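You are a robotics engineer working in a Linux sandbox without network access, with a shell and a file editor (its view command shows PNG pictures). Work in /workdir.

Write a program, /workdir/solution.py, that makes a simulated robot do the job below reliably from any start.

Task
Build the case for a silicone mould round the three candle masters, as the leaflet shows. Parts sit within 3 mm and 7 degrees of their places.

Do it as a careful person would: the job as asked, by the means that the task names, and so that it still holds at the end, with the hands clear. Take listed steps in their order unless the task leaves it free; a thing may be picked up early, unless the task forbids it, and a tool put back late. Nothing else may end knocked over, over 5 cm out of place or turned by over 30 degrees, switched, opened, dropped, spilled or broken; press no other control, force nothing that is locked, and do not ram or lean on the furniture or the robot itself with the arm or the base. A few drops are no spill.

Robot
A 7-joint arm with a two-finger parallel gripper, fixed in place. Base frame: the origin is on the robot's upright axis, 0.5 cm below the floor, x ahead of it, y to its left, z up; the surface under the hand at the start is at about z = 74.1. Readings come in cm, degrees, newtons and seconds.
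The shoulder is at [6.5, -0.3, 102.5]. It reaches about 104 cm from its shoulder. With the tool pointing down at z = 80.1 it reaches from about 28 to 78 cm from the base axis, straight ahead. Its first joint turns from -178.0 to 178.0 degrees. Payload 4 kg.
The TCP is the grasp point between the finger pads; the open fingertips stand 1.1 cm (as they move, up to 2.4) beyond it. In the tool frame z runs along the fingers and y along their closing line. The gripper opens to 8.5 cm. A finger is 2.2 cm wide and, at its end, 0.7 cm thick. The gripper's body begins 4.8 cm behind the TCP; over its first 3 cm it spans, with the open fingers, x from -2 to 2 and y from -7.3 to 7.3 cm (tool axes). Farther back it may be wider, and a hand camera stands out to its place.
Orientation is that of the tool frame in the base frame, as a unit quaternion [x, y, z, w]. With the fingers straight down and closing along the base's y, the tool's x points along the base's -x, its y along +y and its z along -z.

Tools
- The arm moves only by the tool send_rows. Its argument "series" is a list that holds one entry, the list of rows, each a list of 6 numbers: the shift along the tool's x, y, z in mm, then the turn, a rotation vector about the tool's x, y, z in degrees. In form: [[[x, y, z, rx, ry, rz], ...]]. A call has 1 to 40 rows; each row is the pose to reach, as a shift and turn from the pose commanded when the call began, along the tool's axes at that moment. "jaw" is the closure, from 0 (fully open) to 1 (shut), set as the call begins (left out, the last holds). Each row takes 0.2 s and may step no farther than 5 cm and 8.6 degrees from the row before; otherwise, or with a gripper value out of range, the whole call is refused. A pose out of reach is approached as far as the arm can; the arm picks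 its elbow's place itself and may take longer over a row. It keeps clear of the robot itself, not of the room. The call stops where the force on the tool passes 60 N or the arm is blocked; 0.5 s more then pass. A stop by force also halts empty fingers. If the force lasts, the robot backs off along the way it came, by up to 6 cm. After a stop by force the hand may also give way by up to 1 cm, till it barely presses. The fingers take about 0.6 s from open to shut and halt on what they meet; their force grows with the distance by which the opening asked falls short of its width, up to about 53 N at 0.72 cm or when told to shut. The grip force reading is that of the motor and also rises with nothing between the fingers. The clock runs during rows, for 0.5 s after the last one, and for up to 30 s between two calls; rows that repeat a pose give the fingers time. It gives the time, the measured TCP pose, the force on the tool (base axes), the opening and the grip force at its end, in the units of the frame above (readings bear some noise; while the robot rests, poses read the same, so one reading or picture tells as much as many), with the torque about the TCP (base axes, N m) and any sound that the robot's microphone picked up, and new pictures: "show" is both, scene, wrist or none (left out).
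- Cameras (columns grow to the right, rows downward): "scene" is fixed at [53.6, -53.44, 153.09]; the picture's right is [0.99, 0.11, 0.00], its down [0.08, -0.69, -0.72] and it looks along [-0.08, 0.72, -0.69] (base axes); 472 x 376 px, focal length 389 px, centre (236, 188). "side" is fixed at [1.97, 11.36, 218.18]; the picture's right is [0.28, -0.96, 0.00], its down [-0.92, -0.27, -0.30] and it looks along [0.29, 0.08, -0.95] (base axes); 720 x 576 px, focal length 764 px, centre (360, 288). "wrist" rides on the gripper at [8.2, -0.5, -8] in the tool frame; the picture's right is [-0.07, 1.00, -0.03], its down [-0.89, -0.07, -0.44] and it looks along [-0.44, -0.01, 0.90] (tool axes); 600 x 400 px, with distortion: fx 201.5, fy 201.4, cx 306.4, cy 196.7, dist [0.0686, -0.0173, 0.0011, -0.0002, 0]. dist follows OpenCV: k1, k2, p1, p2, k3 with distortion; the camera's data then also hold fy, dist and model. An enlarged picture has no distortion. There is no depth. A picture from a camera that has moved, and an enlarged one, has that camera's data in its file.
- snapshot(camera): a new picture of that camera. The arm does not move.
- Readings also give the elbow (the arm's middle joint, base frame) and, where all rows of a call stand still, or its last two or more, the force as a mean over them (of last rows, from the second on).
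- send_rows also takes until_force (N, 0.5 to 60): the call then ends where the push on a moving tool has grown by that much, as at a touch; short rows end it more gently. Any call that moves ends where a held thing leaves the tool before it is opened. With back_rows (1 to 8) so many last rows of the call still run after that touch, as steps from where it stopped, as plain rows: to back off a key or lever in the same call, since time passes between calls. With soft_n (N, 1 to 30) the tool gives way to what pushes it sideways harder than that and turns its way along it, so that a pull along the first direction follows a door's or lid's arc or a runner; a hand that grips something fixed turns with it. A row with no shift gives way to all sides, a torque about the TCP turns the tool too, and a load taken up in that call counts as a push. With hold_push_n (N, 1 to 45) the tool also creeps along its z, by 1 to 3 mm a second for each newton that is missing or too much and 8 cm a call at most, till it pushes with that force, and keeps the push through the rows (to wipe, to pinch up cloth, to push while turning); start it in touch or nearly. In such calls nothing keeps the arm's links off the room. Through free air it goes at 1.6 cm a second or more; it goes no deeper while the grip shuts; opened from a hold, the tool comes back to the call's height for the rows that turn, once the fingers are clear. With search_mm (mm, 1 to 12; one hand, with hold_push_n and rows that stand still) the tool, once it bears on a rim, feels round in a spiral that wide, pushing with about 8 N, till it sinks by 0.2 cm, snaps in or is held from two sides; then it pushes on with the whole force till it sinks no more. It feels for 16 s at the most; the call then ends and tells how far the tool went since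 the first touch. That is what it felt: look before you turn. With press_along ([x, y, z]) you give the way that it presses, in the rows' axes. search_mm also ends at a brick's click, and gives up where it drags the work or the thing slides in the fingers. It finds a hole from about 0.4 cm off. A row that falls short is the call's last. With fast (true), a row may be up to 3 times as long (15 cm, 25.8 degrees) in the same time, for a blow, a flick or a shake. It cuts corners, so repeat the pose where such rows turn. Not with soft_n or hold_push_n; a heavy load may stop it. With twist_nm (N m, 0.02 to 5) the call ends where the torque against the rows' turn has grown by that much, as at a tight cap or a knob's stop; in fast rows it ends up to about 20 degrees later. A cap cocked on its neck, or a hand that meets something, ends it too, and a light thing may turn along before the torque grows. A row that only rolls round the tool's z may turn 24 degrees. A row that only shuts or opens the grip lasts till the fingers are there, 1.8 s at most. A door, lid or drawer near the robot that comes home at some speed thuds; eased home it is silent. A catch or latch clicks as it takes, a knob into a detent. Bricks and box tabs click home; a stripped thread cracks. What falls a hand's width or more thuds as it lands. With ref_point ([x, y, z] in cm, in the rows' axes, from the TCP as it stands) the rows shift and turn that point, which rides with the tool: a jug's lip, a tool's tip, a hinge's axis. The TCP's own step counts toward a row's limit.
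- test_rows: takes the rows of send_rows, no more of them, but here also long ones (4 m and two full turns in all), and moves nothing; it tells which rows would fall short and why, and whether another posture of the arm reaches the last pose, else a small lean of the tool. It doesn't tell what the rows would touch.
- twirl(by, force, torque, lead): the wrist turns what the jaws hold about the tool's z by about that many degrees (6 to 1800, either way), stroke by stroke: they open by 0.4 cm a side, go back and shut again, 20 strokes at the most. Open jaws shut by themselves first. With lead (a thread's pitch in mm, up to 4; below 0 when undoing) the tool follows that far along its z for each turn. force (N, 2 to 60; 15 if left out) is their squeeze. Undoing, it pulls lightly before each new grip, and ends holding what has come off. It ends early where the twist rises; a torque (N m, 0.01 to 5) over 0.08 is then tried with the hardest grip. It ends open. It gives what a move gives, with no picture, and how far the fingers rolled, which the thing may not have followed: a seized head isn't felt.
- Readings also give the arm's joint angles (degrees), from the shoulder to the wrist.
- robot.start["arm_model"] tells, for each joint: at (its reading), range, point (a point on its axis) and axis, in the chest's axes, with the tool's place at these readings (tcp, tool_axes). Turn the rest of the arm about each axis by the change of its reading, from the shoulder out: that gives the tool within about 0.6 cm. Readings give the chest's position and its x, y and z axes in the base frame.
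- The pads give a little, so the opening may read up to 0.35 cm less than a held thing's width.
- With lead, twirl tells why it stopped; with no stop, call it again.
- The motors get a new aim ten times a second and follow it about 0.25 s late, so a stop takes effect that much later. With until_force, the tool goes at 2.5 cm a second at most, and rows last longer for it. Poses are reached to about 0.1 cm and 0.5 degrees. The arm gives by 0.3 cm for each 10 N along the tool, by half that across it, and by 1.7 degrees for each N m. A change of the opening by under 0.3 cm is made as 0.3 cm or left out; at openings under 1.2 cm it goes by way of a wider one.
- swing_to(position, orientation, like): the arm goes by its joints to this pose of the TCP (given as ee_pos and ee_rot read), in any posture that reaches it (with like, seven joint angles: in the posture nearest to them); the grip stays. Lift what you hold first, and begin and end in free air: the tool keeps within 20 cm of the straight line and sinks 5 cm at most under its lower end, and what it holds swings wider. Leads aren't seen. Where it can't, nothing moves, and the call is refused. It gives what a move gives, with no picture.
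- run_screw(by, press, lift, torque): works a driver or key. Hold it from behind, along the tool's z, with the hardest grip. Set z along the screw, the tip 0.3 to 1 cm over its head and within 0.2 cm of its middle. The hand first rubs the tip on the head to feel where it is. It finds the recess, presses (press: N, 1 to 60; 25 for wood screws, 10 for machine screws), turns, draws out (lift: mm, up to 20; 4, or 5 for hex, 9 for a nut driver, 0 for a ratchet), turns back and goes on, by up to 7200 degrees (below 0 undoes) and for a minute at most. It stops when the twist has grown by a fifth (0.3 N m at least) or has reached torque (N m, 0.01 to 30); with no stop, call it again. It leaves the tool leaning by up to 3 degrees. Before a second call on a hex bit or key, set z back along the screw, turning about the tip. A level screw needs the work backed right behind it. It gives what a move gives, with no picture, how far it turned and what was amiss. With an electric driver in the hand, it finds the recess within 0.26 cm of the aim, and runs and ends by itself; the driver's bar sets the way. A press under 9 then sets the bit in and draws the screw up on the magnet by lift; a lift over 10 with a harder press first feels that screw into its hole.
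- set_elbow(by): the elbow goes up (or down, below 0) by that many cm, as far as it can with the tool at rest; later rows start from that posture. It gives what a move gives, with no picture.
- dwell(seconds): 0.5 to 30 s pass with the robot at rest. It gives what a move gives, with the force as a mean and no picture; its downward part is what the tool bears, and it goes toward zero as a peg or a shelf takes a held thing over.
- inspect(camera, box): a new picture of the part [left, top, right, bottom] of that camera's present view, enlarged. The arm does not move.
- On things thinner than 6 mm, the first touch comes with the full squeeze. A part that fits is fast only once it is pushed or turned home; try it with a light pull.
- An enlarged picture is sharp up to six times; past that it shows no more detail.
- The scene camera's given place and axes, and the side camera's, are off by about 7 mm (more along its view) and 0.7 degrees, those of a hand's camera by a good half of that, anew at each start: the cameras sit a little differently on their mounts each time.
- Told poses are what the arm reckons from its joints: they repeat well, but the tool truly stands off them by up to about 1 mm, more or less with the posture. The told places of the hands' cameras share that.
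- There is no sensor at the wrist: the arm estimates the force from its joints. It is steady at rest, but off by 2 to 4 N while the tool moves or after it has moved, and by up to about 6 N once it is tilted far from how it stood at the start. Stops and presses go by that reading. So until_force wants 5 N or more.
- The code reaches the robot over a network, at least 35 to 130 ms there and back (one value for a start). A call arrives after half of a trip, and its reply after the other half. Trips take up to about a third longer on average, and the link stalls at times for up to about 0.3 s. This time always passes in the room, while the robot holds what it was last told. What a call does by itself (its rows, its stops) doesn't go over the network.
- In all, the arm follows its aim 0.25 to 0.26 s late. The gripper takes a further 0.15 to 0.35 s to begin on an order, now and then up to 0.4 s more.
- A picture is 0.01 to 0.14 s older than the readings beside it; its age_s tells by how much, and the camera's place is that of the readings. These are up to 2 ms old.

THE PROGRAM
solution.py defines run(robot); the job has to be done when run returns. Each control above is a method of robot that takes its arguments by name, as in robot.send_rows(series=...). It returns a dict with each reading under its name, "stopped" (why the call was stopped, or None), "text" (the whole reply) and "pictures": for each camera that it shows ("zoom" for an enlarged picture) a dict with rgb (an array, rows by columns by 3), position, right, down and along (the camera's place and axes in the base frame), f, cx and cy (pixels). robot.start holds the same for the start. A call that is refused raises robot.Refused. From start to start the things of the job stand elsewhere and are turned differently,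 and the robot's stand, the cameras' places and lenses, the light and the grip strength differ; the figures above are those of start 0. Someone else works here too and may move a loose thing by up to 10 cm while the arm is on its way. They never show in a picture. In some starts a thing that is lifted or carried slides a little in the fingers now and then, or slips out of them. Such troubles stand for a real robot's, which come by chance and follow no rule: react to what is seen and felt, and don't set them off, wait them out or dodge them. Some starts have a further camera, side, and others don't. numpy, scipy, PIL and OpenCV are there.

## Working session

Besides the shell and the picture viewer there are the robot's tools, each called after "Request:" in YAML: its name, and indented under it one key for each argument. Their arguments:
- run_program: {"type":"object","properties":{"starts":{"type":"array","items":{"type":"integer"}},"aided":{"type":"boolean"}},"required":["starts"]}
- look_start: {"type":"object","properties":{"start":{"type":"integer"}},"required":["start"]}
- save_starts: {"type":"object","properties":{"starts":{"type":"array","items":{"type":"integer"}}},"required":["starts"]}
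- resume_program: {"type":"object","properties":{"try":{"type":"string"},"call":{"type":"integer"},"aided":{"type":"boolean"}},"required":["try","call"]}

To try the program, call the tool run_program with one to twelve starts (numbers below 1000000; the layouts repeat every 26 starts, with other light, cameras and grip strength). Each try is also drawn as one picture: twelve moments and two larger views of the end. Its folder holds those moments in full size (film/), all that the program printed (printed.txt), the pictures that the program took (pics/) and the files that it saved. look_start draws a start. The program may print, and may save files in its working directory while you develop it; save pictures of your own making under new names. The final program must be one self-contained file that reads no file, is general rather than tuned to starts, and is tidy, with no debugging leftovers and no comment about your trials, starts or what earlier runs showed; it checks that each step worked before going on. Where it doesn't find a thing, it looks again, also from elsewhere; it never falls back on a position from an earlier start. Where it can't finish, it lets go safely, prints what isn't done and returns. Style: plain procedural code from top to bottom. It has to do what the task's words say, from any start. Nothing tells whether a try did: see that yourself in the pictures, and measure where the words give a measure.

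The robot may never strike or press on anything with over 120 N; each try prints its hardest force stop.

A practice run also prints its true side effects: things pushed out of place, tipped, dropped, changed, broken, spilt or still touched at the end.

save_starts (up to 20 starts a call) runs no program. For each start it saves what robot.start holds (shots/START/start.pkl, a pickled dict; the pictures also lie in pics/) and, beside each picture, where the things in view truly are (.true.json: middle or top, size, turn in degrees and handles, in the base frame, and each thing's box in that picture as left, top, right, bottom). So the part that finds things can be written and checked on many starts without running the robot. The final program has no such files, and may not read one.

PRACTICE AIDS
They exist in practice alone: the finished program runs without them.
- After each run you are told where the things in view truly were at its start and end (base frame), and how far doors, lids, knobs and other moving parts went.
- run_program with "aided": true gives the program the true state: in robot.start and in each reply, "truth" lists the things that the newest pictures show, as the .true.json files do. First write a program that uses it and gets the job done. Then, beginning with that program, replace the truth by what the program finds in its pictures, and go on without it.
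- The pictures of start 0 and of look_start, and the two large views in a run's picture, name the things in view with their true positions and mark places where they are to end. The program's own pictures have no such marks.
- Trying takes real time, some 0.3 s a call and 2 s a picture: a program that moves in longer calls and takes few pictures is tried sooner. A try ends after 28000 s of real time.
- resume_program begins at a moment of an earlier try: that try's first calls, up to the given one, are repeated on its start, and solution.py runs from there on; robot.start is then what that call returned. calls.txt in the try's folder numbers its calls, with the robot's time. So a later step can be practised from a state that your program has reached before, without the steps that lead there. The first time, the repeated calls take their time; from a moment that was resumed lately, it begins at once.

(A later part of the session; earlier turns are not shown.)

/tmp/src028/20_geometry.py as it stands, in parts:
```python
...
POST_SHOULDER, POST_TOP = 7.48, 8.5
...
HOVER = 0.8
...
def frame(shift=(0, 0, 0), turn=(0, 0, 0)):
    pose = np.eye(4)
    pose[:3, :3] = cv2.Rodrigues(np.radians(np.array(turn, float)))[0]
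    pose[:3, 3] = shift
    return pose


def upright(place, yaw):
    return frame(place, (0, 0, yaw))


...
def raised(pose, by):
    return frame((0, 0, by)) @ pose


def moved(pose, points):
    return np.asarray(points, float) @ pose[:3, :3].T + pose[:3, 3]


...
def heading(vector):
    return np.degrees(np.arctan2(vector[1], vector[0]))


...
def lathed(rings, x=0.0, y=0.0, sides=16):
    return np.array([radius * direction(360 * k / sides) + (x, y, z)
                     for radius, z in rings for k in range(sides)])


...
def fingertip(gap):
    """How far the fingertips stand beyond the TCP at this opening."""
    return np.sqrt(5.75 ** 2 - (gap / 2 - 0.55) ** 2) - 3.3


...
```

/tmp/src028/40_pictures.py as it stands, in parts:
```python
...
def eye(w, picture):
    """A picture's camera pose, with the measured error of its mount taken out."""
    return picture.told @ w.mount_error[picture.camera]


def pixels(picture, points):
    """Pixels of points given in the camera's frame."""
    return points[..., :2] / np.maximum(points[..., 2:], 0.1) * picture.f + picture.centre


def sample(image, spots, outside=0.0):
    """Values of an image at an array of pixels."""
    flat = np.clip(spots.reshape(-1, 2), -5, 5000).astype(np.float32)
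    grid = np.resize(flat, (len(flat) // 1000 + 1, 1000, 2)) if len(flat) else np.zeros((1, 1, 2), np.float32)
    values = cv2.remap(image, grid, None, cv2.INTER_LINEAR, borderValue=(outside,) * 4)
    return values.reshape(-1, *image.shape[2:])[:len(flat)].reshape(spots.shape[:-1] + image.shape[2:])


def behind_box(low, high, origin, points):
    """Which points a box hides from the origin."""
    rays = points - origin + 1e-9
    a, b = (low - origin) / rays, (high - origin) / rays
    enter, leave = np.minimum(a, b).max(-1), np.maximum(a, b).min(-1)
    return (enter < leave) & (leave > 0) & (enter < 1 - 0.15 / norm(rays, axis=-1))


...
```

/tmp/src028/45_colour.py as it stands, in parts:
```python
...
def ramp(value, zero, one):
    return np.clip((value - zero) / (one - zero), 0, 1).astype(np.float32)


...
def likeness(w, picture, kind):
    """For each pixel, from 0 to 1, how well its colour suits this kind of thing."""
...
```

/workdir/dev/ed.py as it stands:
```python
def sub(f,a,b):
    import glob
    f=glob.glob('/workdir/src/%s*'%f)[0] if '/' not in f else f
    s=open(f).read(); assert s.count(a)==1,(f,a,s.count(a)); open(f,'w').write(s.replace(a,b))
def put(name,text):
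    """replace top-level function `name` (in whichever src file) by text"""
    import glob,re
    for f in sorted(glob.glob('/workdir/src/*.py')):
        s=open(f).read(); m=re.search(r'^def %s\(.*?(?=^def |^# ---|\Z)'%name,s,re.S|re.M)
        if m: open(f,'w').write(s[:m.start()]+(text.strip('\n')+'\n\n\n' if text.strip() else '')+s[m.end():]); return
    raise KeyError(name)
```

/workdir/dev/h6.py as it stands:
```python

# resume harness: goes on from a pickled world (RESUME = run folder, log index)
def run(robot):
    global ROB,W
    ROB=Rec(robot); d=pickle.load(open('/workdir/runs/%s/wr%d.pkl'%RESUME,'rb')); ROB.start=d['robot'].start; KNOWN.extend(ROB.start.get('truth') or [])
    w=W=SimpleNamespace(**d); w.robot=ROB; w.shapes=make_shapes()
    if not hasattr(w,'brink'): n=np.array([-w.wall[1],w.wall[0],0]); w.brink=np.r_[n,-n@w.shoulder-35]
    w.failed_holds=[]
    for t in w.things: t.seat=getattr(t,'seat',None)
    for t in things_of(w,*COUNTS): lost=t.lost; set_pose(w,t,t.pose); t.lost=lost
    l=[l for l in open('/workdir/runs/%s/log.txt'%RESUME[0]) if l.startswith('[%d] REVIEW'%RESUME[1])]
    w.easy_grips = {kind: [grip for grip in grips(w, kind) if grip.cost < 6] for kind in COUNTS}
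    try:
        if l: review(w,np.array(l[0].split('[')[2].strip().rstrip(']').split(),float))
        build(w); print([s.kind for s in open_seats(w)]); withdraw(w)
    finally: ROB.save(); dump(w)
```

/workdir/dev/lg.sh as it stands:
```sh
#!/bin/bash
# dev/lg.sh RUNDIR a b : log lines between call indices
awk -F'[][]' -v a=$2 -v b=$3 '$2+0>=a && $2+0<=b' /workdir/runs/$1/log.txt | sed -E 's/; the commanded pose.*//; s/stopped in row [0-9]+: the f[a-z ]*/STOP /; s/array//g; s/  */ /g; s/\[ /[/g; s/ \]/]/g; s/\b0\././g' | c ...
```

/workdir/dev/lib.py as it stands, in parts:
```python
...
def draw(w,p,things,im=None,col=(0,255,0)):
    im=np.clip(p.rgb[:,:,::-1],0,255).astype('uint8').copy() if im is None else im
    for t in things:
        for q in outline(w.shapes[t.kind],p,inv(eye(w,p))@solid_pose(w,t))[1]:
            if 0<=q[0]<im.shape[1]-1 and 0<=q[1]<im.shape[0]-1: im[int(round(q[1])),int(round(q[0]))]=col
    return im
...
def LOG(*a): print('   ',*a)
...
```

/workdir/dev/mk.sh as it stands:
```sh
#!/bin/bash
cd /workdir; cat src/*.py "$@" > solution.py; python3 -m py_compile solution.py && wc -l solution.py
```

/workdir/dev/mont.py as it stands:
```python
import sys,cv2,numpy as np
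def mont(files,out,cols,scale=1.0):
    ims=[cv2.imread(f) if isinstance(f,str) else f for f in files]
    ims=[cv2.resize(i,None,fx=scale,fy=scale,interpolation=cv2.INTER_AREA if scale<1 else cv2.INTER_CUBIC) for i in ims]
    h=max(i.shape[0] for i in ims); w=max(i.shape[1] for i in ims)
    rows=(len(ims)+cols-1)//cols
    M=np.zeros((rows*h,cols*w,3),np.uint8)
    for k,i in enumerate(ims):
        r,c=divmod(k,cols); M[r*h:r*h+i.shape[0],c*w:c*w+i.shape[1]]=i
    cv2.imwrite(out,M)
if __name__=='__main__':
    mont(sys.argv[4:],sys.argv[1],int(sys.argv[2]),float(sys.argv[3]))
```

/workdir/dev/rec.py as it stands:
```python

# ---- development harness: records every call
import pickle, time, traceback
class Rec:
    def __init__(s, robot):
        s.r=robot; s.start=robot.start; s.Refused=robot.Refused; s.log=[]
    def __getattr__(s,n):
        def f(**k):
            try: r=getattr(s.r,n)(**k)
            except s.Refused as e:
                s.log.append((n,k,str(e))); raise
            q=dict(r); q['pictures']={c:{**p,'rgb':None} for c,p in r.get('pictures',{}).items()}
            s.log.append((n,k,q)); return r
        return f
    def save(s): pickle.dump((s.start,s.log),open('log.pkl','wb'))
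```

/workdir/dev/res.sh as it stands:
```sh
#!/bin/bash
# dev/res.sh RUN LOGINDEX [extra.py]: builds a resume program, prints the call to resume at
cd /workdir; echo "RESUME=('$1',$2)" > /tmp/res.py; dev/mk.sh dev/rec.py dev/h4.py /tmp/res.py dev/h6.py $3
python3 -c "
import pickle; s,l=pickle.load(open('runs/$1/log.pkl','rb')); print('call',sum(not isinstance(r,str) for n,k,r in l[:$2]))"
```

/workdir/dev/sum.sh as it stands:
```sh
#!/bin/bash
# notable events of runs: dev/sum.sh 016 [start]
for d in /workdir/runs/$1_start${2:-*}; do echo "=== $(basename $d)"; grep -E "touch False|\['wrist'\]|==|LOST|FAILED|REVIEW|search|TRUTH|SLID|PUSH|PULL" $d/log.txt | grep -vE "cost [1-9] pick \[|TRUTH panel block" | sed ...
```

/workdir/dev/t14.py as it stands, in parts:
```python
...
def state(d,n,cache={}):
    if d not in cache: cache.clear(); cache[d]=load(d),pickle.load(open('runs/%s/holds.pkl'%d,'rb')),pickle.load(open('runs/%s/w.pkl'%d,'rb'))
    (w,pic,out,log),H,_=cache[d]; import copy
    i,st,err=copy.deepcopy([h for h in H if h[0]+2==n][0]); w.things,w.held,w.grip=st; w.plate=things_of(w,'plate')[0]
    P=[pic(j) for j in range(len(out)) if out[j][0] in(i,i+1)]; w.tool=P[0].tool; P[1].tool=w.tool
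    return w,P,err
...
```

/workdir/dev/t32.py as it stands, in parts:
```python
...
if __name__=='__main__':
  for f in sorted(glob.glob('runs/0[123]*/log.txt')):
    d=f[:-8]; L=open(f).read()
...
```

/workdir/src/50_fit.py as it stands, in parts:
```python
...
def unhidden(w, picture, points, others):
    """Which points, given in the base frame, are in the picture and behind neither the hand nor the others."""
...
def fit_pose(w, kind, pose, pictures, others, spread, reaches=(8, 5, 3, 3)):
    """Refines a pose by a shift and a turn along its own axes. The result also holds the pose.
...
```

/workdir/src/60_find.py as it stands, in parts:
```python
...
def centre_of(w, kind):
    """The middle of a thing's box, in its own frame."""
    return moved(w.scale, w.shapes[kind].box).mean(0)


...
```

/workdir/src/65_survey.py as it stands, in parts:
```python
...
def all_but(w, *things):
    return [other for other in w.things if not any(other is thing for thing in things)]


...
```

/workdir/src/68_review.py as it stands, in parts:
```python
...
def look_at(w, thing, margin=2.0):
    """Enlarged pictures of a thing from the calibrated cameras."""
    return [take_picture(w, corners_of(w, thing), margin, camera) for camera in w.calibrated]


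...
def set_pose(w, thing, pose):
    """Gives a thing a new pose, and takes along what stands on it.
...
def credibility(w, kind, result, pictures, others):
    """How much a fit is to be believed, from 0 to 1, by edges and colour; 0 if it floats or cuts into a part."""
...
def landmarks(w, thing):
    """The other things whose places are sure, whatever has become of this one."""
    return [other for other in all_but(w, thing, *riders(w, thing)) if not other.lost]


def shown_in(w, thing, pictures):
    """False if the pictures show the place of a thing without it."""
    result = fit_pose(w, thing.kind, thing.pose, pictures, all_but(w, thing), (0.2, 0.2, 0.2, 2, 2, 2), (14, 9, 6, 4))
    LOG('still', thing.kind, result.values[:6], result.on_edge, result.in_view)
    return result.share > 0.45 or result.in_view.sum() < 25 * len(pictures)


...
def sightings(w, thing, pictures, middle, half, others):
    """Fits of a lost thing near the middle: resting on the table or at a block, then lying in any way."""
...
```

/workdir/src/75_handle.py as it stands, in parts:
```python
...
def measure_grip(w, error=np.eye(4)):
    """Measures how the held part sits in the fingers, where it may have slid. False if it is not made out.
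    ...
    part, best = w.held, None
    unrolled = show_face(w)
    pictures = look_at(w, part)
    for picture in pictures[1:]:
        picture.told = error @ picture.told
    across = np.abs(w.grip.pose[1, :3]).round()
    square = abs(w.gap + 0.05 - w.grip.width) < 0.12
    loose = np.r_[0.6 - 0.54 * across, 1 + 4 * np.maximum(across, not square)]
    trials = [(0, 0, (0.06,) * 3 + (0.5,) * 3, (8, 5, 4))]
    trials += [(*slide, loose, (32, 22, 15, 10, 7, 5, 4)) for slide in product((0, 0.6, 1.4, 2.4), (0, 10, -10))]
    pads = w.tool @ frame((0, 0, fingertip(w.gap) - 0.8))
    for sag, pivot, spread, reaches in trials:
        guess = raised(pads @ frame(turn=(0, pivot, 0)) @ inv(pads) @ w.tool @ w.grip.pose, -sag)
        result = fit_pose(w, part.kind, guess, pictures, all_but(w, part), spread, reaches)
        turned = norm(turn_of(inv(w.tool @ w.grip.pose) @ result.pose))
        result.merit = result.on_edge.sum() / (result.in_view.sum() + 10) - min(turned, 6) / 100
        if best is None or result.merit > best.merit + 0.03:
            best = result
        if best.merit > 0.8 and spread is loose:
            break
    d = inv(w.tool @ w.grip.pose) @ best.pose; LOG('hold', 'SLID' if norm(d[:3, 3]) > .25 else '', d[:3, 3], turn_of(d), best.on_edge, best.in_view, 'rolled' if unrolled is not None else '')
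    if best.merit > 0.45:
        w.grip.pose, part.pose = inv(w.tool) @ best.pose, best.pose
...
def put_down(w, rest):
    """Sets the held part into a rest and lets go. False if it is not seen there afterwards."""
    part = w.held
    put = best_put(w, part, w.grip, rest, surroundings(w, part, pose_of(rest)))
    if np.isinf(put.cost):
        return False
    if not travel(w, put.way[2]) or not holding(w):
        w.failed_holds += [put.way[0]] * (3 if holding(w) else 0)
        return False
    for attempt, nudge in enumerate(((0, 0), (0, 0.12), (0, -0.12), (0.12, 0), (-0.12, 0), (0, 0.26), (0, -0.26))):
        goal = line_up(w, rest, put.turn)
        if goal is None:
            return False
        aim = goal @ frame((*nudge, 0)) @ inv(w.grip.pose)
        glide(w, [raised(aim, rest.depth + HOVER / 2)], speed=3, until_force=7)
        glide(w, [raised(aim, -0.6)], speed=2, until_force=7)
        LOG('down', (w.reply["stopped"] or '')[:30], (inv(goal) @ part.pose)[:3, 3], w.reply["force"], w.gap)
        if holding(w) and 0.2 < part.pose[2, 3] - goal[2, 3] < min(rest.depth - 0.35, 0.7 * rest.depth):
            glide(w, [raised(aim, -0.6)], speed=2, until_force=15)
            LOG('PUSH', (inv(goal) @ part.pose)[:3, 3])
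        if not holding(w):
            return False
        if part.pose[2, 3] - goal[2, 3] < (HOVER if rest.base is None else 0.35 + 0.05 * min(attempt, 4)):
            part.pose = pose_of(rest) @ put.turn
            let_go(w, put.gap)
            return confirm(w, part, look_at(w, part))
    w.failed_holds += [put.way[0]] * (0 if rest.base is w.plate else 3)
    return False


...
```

```bash
cd /workdir && python3 - <<'E'
import sys; sys.path.insert(0,'dev')
from ed import *
put('search','''
def pin_misses(w, pose, pictures, others):
    """How many pictures show black or the table where a post at this pose would have its steel pin."""
    pin, body = lathed([(0.3, 7.8), (0.3, 8.1)]), lathed([(0.7, 2), (0.7, 4), (0.7, 6)])
    misses = 0.0
    for picture in pictures:
        to_camera = inv(eye(w, picture)) @ pose @ w.scale
        seen = unhidden(w, picture, moved(pose @ w.scale, pin), others)
        seen &= ~behind_box((-1, -1, 0), (1, 1, POST_SHOULDER), inv(to_camera)[:3, 3], pin)
        if seen.sum() > 6:
            spots, dark = [pixels(picture, moved(to_camera, points)) for points in (pin[seen], body)]
            shine = sample(picture.rgb, spots).mean() / (np.median(sample(picture.rgb, dark)) + 0.1)
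            misses += max(ramp(shine, 1.9, 1.2), sample(likeness(w, picture, "table"), spots).mean())
    return misses


def search(w, thing, pictures, middle, half):
    """Gives a lost thing the pose at which the pictures show it, if they do."""
    others, pose, most = landmarks(w, thing), None, 0.69
    for results in sightings(w, thing, pictures, middle, half, others):
        for result in results:
            belief = credibility(w, thing.kind, result, pictures, others) if result.share > most else 0
            if belief > most:
                pose, most = result.pose, belief
        if most > 0.8:
            break
    LOG('search', thing.kind, most, pose is not None and (moved(pose, centre_of(w, thing.kind)), pose[2, :3]))
    if pose is None:
        return
    if thing.kind == "post" and pose[2, 2] < 0.7:
        end_for_end = pose @ frame(moved(w.scale, (0, 0, POST_SHOULDER)), (180, 0, 0))
        LOG('ends', [pin_misses(w, end, pictures, others) for end in (pose, end_for_end)])
        pose = min(pose, end_for_end, key=lambda end: round(pin_misses(w, end, pictures, others)))
    if thing.kind == "plate" and pose[:3, 0] @ thing.pose[:3, 0] < 0:
        pose = pose @ upright((0, 0, 0), 180)
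    set_pose(w, thing, pose)
''')
sub('75','''    trials = [(0, 0, (0.06,) * 3 + (0.5,) * 3, (8, 5, 4))]
    trials += [(*slide, loose, (32, 22, 15, 10, 7, 5, 4)) for slide in product((0, 0.6, 1.4, 2.4), (0, 10, -10))]
    pads = w.tool @ frame((0, 0, fingertip(w.gap) - 0.8))
    for sag, pivot, spread, reaches in trials:
        guess = raised(pads @ frame(turn=(0, pivot, 0)) @ inv(pads) @ w.tool @ w.grip.pose, -sag)
        result = fit_pose(w, part.kind, guess, pictures, all_but(w, part), spread, reaches)
''','''    slides = product((0, 0.6, 1.4, 2.4), (0, 10, -10), (0,) if square else (0, 10, -10))
    trials = [(0, 0, 0, (0.06,) * 3 + (0.5,) * 3, (8, 5, 4))]
    trials += [(*slide, loose, (32, 22, 15, 10, 7, 5, 4)) for slide in slides]
    pads = w.tool @ frame((0, 0, fingertip(w.gap) - 0.8))
    for sag, pivot, twist, spread, reaches in trials:
        guess = pads @ frame(turn=(0, pivot, 0)) @ inv(pads) @ w.tool @ w.grip.pose @ upright((0, 0, 0), twist)
        result = fit_pose(w, part.kind, raised(guess, -sag), pictures, all_but(w, part), spread, reaches)
''')
E
cat > dev/t33.py <<'E'
# replays measure_grip: t33.py RUN n n ... ; prints believed centre/yaw/tilt
from t14 import *
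import lib
ims=[]
for n in map(int,sys.argv[2:]):
    w,P,err=state(sys.argv[1],n); lib.look_at=lambda *a:P; lib.show_face=lambda w:None; t0=time.time()
    measure_grip(w,err); p=w.held.pose
    print(n,w.gap,w.grip.width,moved(p,centre_of(w,w.held.kind)),heading(p[:3,0]),np.degrees(np.arccos(p[2,2])),'%.1fs'%(time.time()-t0))
    for k in P: ims.append(cv2.resize(draw(w,k,[w.held]),None,fx=400/k.rgb.shape[0],fy=400/k.rgb.shape[0],interpolation=cv2.INTER_AREA))
mont(ims,'pics/m1.png',2)
E
python3 dev/t33.py 032_start270 152 158 162; sed -i "s#runs/0\[123\]\*#runs/0[23]*#" dev/t32.py; timeout 500 python3 dev/t32.py | grep -v '^  '
```

```text
    hold SLID [-0.34 -0.49 -0.06] [-5.07 12.98 -7.21] [146   0] [191   0] 
152 2.41 2.100775784001457 [28.38 23.12 88.28] 58.184097442175535 76.57809406756026 1.8s
    hold SLID [ 1.4  -0.13  0.37] [ -2.26 -21.74  13.94] [ 98 125] [139 146] 
158 2.37 2.100775784001457 [58.22 26.09 81.18] 114.66848769579563 21.733952627303957 2.1s
    hold SLID [-0.59 -0.2   0.96] [ 0.17  0.14 13.67] [112 134] [145 148] 
162 2.37 2.100775784001457 [58.33 25.68 82.14] 113.3589283362187 0.1925353136691193 2.1s
024_start10 210 [33.4 33.9 75.8] [33.4, 33.9, 75.7] -133.0 90 z0 -0.0
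027_start233 161 [45.3 -9.9 76.9] [45.3, -9.9, 76.9] -84.0 90 z0 -0.0
runs/027_start233 570 IndexError('list index out of range')
027_start233 618 [ 49.9 -12.5  76.9] [50.0, -12.6, 76.9] -17.0 90 z0 -0.0
029_start252 205 [61.9 32.  68.2] [61.7, 32.1, 68.3] 61.0 90 z0 0.0
032_start270 131 [28.5 22.8 75.7] [28.4, 22.8, 75.7] 11.0 90 z0 0.1
032_start270 169 [56.9 30.1 77.4] [57.0, 30.2, 77.3] 13.0 90 z0 1.7
```

View /workdir/pics/m1.png

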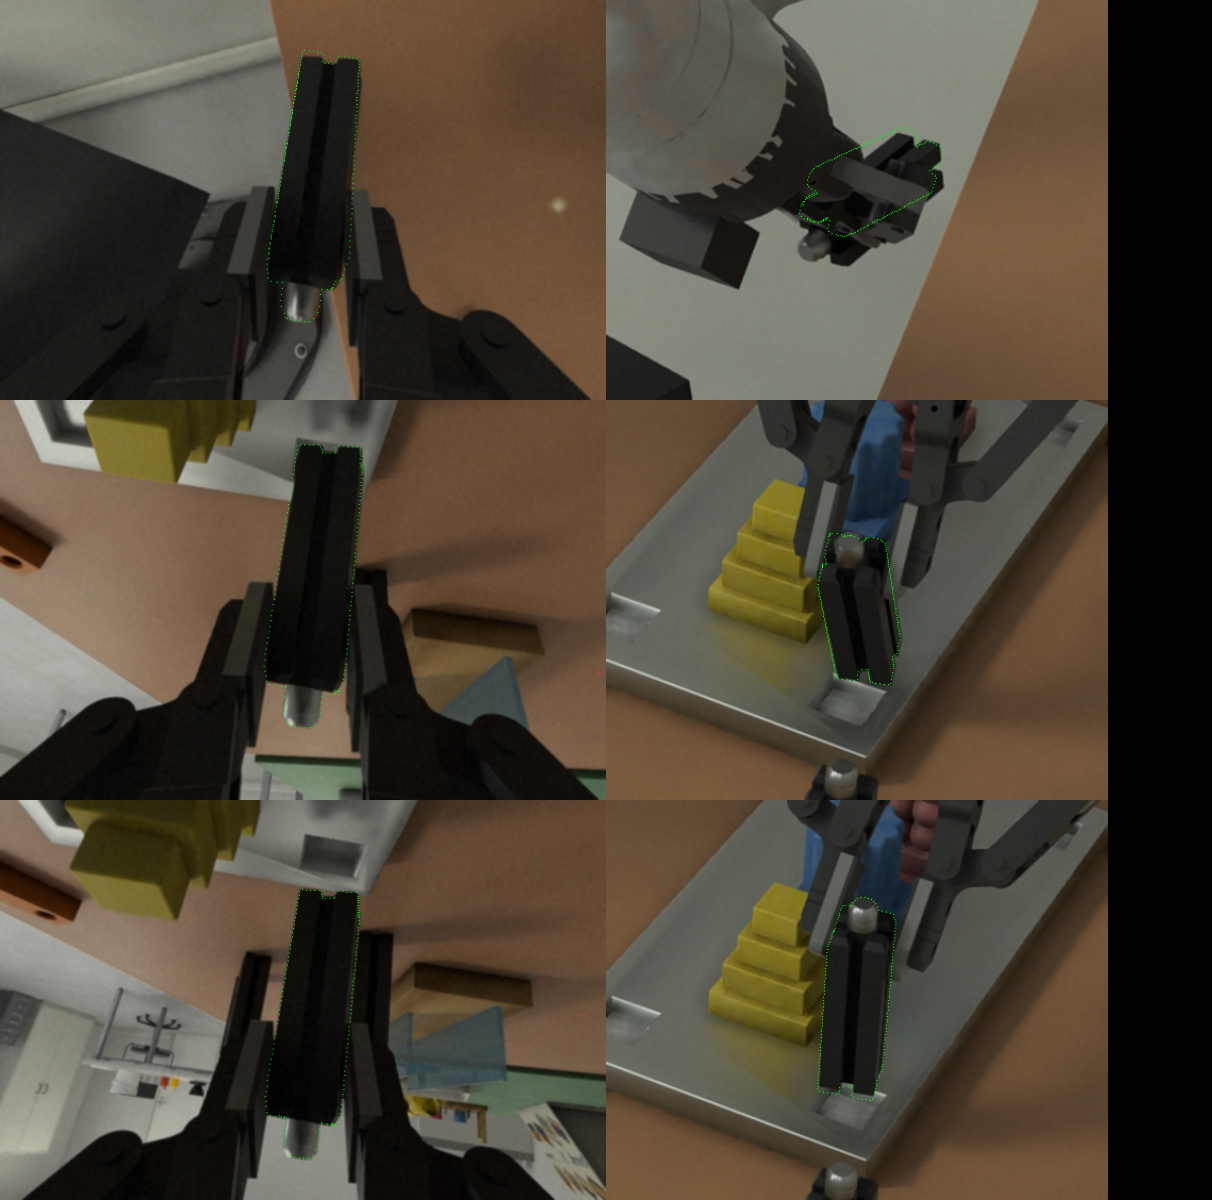

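```bash
cd /workdir && python3 - <<'E'
import sys; sys.path.insert(0,'dev')
from ed import *
sub('75','''        if part.pose[2, 3] - goal[2, 3] < (HOVER if rest.base is None else 0.35 + 0.05 * min(attempt, 4)):
''','''        home = part.pose[2, 3] - goal[2, 3] < (HOVER if rest.base is None else 0.35 + 0.05 * min(attempt, 4))
        if home and (attempt > 2 or shown_in(w, part, look_at(w, part))):
''')
E
dev/res.sh 032_start270 131
```

```text
2037 solution.py
call 131
```

Request:
resume_program:
  try: "032_start270"
  call: 131
  aided: true

```text
start 270: the program ran to its end; ended at 954 s after 457 calls; force stops 0; side effects: none; picture: runs/033_start270/film.png
truly, at the start (base frame, cm): mould case plate middle [51.3, 35.7, 75.9], turned -80.0 degrees; corner post middle [63.8, 16.8, 78.9], turned -72.0 degrees; corner post middle [57.5, 8.0, 78.9], turned -91.0 degrees; corner post middle [58.0, 1.6, 78.9], turned -45.0 degrees; corner post middle [28.5, 30.9, 78.9], turned -39.0 degrees; bubble candle master middle [29.8, 56.4, 77.2], turned -148.0 degrees; fluted candle master middle [27.8, 41.2, 77.2], turned 154.0 degrees; stepped candle master middle [55.4, -6.2, 77.2], turned 146.0 degrees; long wall panel middle [49.3, 65.2, 78.4], turned 118.0 degrees; short wall panel middle [45.2, 63.1, 78.4], turned 118.0 degrees; tie bar middle [15.9, 67.7, 75.5], turned 171.0 degrees; long wall panel middle [76.2, 5.0, 78.4], turned 100.0 degrees; short wall panel middle [71.7, 4.2, 78.4], turned 100.0 degrees; tie bar middle [39.6, 15.0, 75.5], turned 48.0 degrees
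truly, at the end (base frame, cm): mould case plate middle [51.3, 35.7, 75.9], turned -80.0 degrees; corner post middle [44.7, 45.3, 79.7], turned -80.0 degrees; corner post middle [48.2, 24.6, 79.7], turned -80.0 degrees; corner post middle [54.5, 46.9, 79.7], turned 10.0 degrees; corner post middle [58.0, 26.2, 79.7], turned -80.0 degrees; bubble candle master middle [50.3, 42.0, 78.8], turned -170.0 degrees; fluted candle master middle [51.3, 35.7, 78.8], turned -170.0 degrees; stepped candle master middle [52.4, 29.6, 78.8], turned -170.0 degrees; long wall panel middle [46.5, 34.9, 79.4], turned 100.0 degrees; short wall panel middle [53.1, 25.4, 79.4], turned 9.0 degrees; tie bar middle [53.1, 25.5, 83.6], turned 100.0 degrees; long wall panel middle [56.3, 36.6, 79.4], turned -80.0 degrees; short wall panel middle [49.6, 46.1, 79.4], turned -171.0 degrees; tie bar middle [49.6, 46.1, 83.6], turned -81.0 degrees
[]
```

```bash
cd /workdir && dev/sum.sh 033 270 40; dev/lg.sh 033_start270 10 460 | grep -E "==|down|still|PUSH" | awk '{print}' | cut -c1-110 | head -120
```

```text
=== 033_start270
[0] REVIEW [28.55 30.81 86.39]
[10] search post 0.86 (([28.49, 22.81, 75.63]), ([-0., 1., 0.]))
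[11] TRUTH corner post [28.4, 22.8, 75.7] 11.0 90 z0 0.1
[11] == post 229.0 cost 18 pick [45. -7.] put [-45. 0.] x1.7 w2.1 r35 -> seat
[21] hold SLID [-0.32 -0.27 -0.03] [-3.33 5.74 -6.41] [150 0] [168 0] 
[27] hold SLID [0.15 0.25 0.09] [ 1.8 -5.81 0.08] [89 88] [134 134] 
[70] == post 304.6 cost 25 pick held put [-45. 0.] x1.9 w2.1 r58 -> TABLE[0. 0. 1.]
[92] GRASP FAILED row 9: SLIP 0.0 10.32
[95] REVIEW [26.39 41.62 84.96]
[105] search post 0.89 (([31.25, 45.59, 75.66]), ([-1. , -0.02, 0. ]))
[106] TRUTH corner post [31.2, 45.6, 75.7] 27.0 90 z0 0.1
[106] == post 364.9 cost 21 pick [45. -1.] put [-45. 0.] x1.7 w2.1 r49 -> seat
[116] hold SLID [-0.03 0.01 -0.62] [ 0.47 -0.01 0.09] [108 101] [121 101] 
[117] LOST SLIP 0.0
[120] REVIEW [33.93 61.28 86.07]
[129] search post 0.89 (([31.54, 54.42, 75.66]), ([-1., -0., 0.]))
[130] TRUTH corner post [31.4, 54.4, 75.7] -99.0 90 z0 0.1
[130] == post 422.3 cost 13 pick [45. -0.] put [-45. 0.] x1.7 w2.1 r59 -> seat
[355] GRASP FAILED row 5: SLIP 0.0 5.51
[358] REVIEW [39.55 14.98 80.06]
[367] search tie 0.88 (([38.58, 14.02, 75.65]), ([-0.01, 1. , 0.01]))
[368] TRUTH tie bar [38.5, 14.0, 75.7] 43.0 90 z0 0.1
[368] == tie 794.3 cost 26 pick [32. 1.] put [-57. 0.] x-0.8 w1.5 r35 -> TABLE[-1. 0. 0.]
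[446] REVIEW [51.35 35.74 74.64]
[10] still plate [-. .01 .03 .21 .09 -.01] [97 180 63 86] [97 180 63 86]
[10] still bubble [.03 .03 .05 -.1 .05 .08] [20 169 0 0] [30 188 0 0]
[10] still fluted [-.01 -.04 .1 -.69 .72 -.59] [43 88 0 0] [46 95 0 0]
[10] still stepped [. -.04 .06 -.1 -.11 -.14] [0 8 0 36] [0 8 0 36]
[10] still tie [-. -.02 -. -.2 .11 -.17] [54 2 41 88] [59 3 69 88]
[11] == post 229.0 cost 18 pick [45. -7.] put [-45. .] x1.7 w2.1 r35 -> seat
[17] still post [-.02 -.02 -.02 .12 -.09 -.18] [137] [164]
[33] down STOP [-.11 -.04 .84] [2.4, -1.5, 2.5] 2.12
[39] down STOP [.08 .13 .78] [.9, -.4, 1.1] 2.12
[45] down STOP [.02 -.12 .84] [1.0, -1.8, 1.6] 2.12
[51] down STOP [.05 .11 .76] [.9, 1.1, 1.7] 2.12
[57] down STOP [. -.16 .85] [1.6, -2.4, 1.8] 2.12
[63] down STOP [.01 .25 .82] [1.1, -.3, .9] 2.12
[69] down STOP [-.05 -.23 .84] [1.9, -1.3, 1.9] 2.12
[70] == post 304.6 cost 25 pick held put [-45. .] x1.9 w2.1 r58 -> TABLE[. . 1.]
[77] down STOP [-.03 . .07] [1.7, .5, 1.0] 2.12
[79] still post [-.04 .01 -.12 -.32 -.6 .05] [113 59] [133 71]
[84] == post 332.3 cost 2 pick [. -.] put [. .] x0.0 w2.1 r46 -> seat
[90] still post [-.01 -.04 -.04 .24 -.01 .3] [157] [170]
[105] still plate [.01 .03 .02 -. .09 .02] [57 61 43 75] [57 61 43 75]
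[105] still bubble [. . . . . .] [0 0 0 0] [0 0 0 0]
[105] still fluted [.04 -.01 .05 .18 .25 .04] [0 0 0 38] [0 0 0 45]
[106] == post 364.9 cost 21 pick [45. -1.] put [-45. .] x1.7 w2.1 r49 -> seat
[112] still post [. -.01 -.01 -. -.07 .13] [136] [146]
[129] still bubble [.08 -.01 .07 .1 .1 -.07] [0 0 0 92 67] [0 0 0 93 67]
[129] still tie [-.1 -.08 -.06 -1.69 .46 -.13] [118 49 82 81 153] [127 51 83 104 156]
[130] == post 422.3 cost 13 pick [45. -.] put [-45. .] x1.7 w2.1 r59 -> seat
[136] still post [.05 -.01 -.05 -.05 -.26 -.23] [129] [144]
[150] down STOP [-.02 -.01 .06] [.6, -1.5, 1.8] 2.08
[152] still post [-.03 .01 -. -.07 -.01 .21] [71 90] [81 94]
[157] == post 479.6 cost 2 pick [. .] put [. .] x0.0 w2.1 r52 -> seat
[163] still post [-.05 .05 -.02 .15 -.05 .07] [153] [167]
[174] down STOP [-.02 -.01 .18] [1.2, -.5, 1.8] 2.08
[176] still post [.07 .05 .17 1.22 .52 .36] [74 48] [119 50]
[181] == post 516.0 cost 2 pick [. .] put [. .] x0.0 w2.1 r52 -> seat
[187] still post [-.03 -.01 -.04 .02 -.24 -.01] [154] [170]
[198] down STOP [-.06 -.01 .09] [-.2, -.5, 3.5] 2.08
[200] still post [.1 -.02 .03 -.17 .82 .32] [58 59] [104 60]
[205] == post 548.3 cost 2 pick [. .] put [. .] x0.0 w2.1 r60 -> seat
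[211] still post [-.05 -.02 -.04 .04 -.15 .] [157] [170]
[222] down STOP [-.02 -.01 .67] [.6, .0, .3] 2.08
[228] down STOP [.02 .03 .75] [-.1, -.1, .4] 2.08
[234] down STOP [-.04 .03 .09] [.1, -.5, 2.8] 2.08
[236] still post [.1 .01 .08 -.1 .87 -.66] [55 32] [82 32]
[241] == long 587.8 cost 3 pick [. .] put [. .] x0.0 w0.4 r70 -> seat
[247] still long [-.01 .02 -.01 -.27 -.09 .03] [131] [131]
[262] down STOP [.07 -.01 .05] [1.8, .0, 3.5] .4
[264] still long [. -. -.08 -.51 -.46 -.3] [110 109] [110 112]
[269] == long 634.5 cost 6 pick [25. .] put [25. .] x-3.0 w0.4 r78 -> seat
[275] still long [-.06 .04 -.04 .38 .16 -.02] [120] [120]
[288] down STOP [.02 -.02 .03] [1.6, -.3, .5] .44
[290] still long [-. -.01 -.01 .04 .33 .06] [105 26] [109 27]
[295] == short 673.2 cost 4 pick [. .] put [. .] x0.0 w0.4 r66 -> seat
[301] still short [-.03 -. . -.06 -.46 .08] [130] [132]
[314] down STOP [-.01 .04 .05] [1.1, -.7, 2.7] .4
[316] still short [. .01 -.04 -.19 -.11 -.01] [27 18] [28 18]
[321] == short 717.1 cost 4 pick [10. .] put [10. .] x-.3 w0.4 r74 -> seat
[327] still short [.02 .01 -.03 -.04 -.3 -.07] [124] [131]
[340] down STOP [-.02 .01 .07] [.6, -.9, .7] .4
[342] still short [. .06 -.04 .13 -.1 .23] [26 63] [28 63]
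[347] == tie 761.1 cost 2 pick [. .] put [. .] x0.0 w2.1 r37 -> seat
[353] still tie [-.03 .03 -.07 .11 -.8 -.01] [141] [156]
[367] still plate [-.01 .02 .08 .18 .27 .09] [136 164 103 132 39] [137 164 103 132 44]
[367] still fluted [.02 -.05 .12 -.28 -.1 -.37] [87 145 29 38 0] [93 165 30 38 0]
[367] still stepped [.06 .03 .17 .01 -.31 .4] [55 134 31 65 0] [66 156 32 67 0]
[367] still post [.05 .02 .08 .21 -.18 -.67] [83 116 0 156 0] [89 143 0 156 0]
[367] still long [. -.16 .04 -.72 -.46 .35] [64 157 83 112 26] [71 164 84 112 26]
[367] still short [. .12 .05 1.02 .1 .03] [91 97 36 43 31] [96 100 44 43 41]
[368] == tie 794.3 cost 26 pick [32. 1.] put [-57. .] x-.8 w1.5 r35 -> TABLE[-1. . .]
[374] still tie [-.07 .15 -. -.06 -.01 .15] [100] [110]
[384] down STOP [-.08 -.06 .02] [-.2, -.5, 2.4] 1.56
[386] still tie [.04 -.07 . -1.02 -.14 1.33] [69 137] [72 137]
[391] == tie 854.6 cost 5 pick [-57. -.] put [33. .] x-.8 w2.1 r46 -> seat
[400] still tie [. -.01 .15 -.02 .08 .12] [118] [118]
[414] down STOP [-.06 -. .05] [1.4, -1.6, 2.5] 2.12
[416] still tie [.05 .02 .01 -.33 -.18 .04] [67 108] [72 114]
[421] == tie 902.1 cost 2 pick [. .] put [. .] x0.0 w2.1 r69 -> seat
[427] still tie [-.09 .03 -.07 .01 .16 .04] [133] [156]
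[439] down STOP [. .02 .02] [-.1, -.3, 1.8] 2.08
[441] still tie [.08 .02 -.05 -.06 -.35 -.04] [91 92] [120 93]
```

```bash
cd /workdir; rm -rf /tmp/src033; cp -r src /tmp/src033; dev/mk.sh dev/rec.py dev/h4.py
```

```text
2020 solution.py
```

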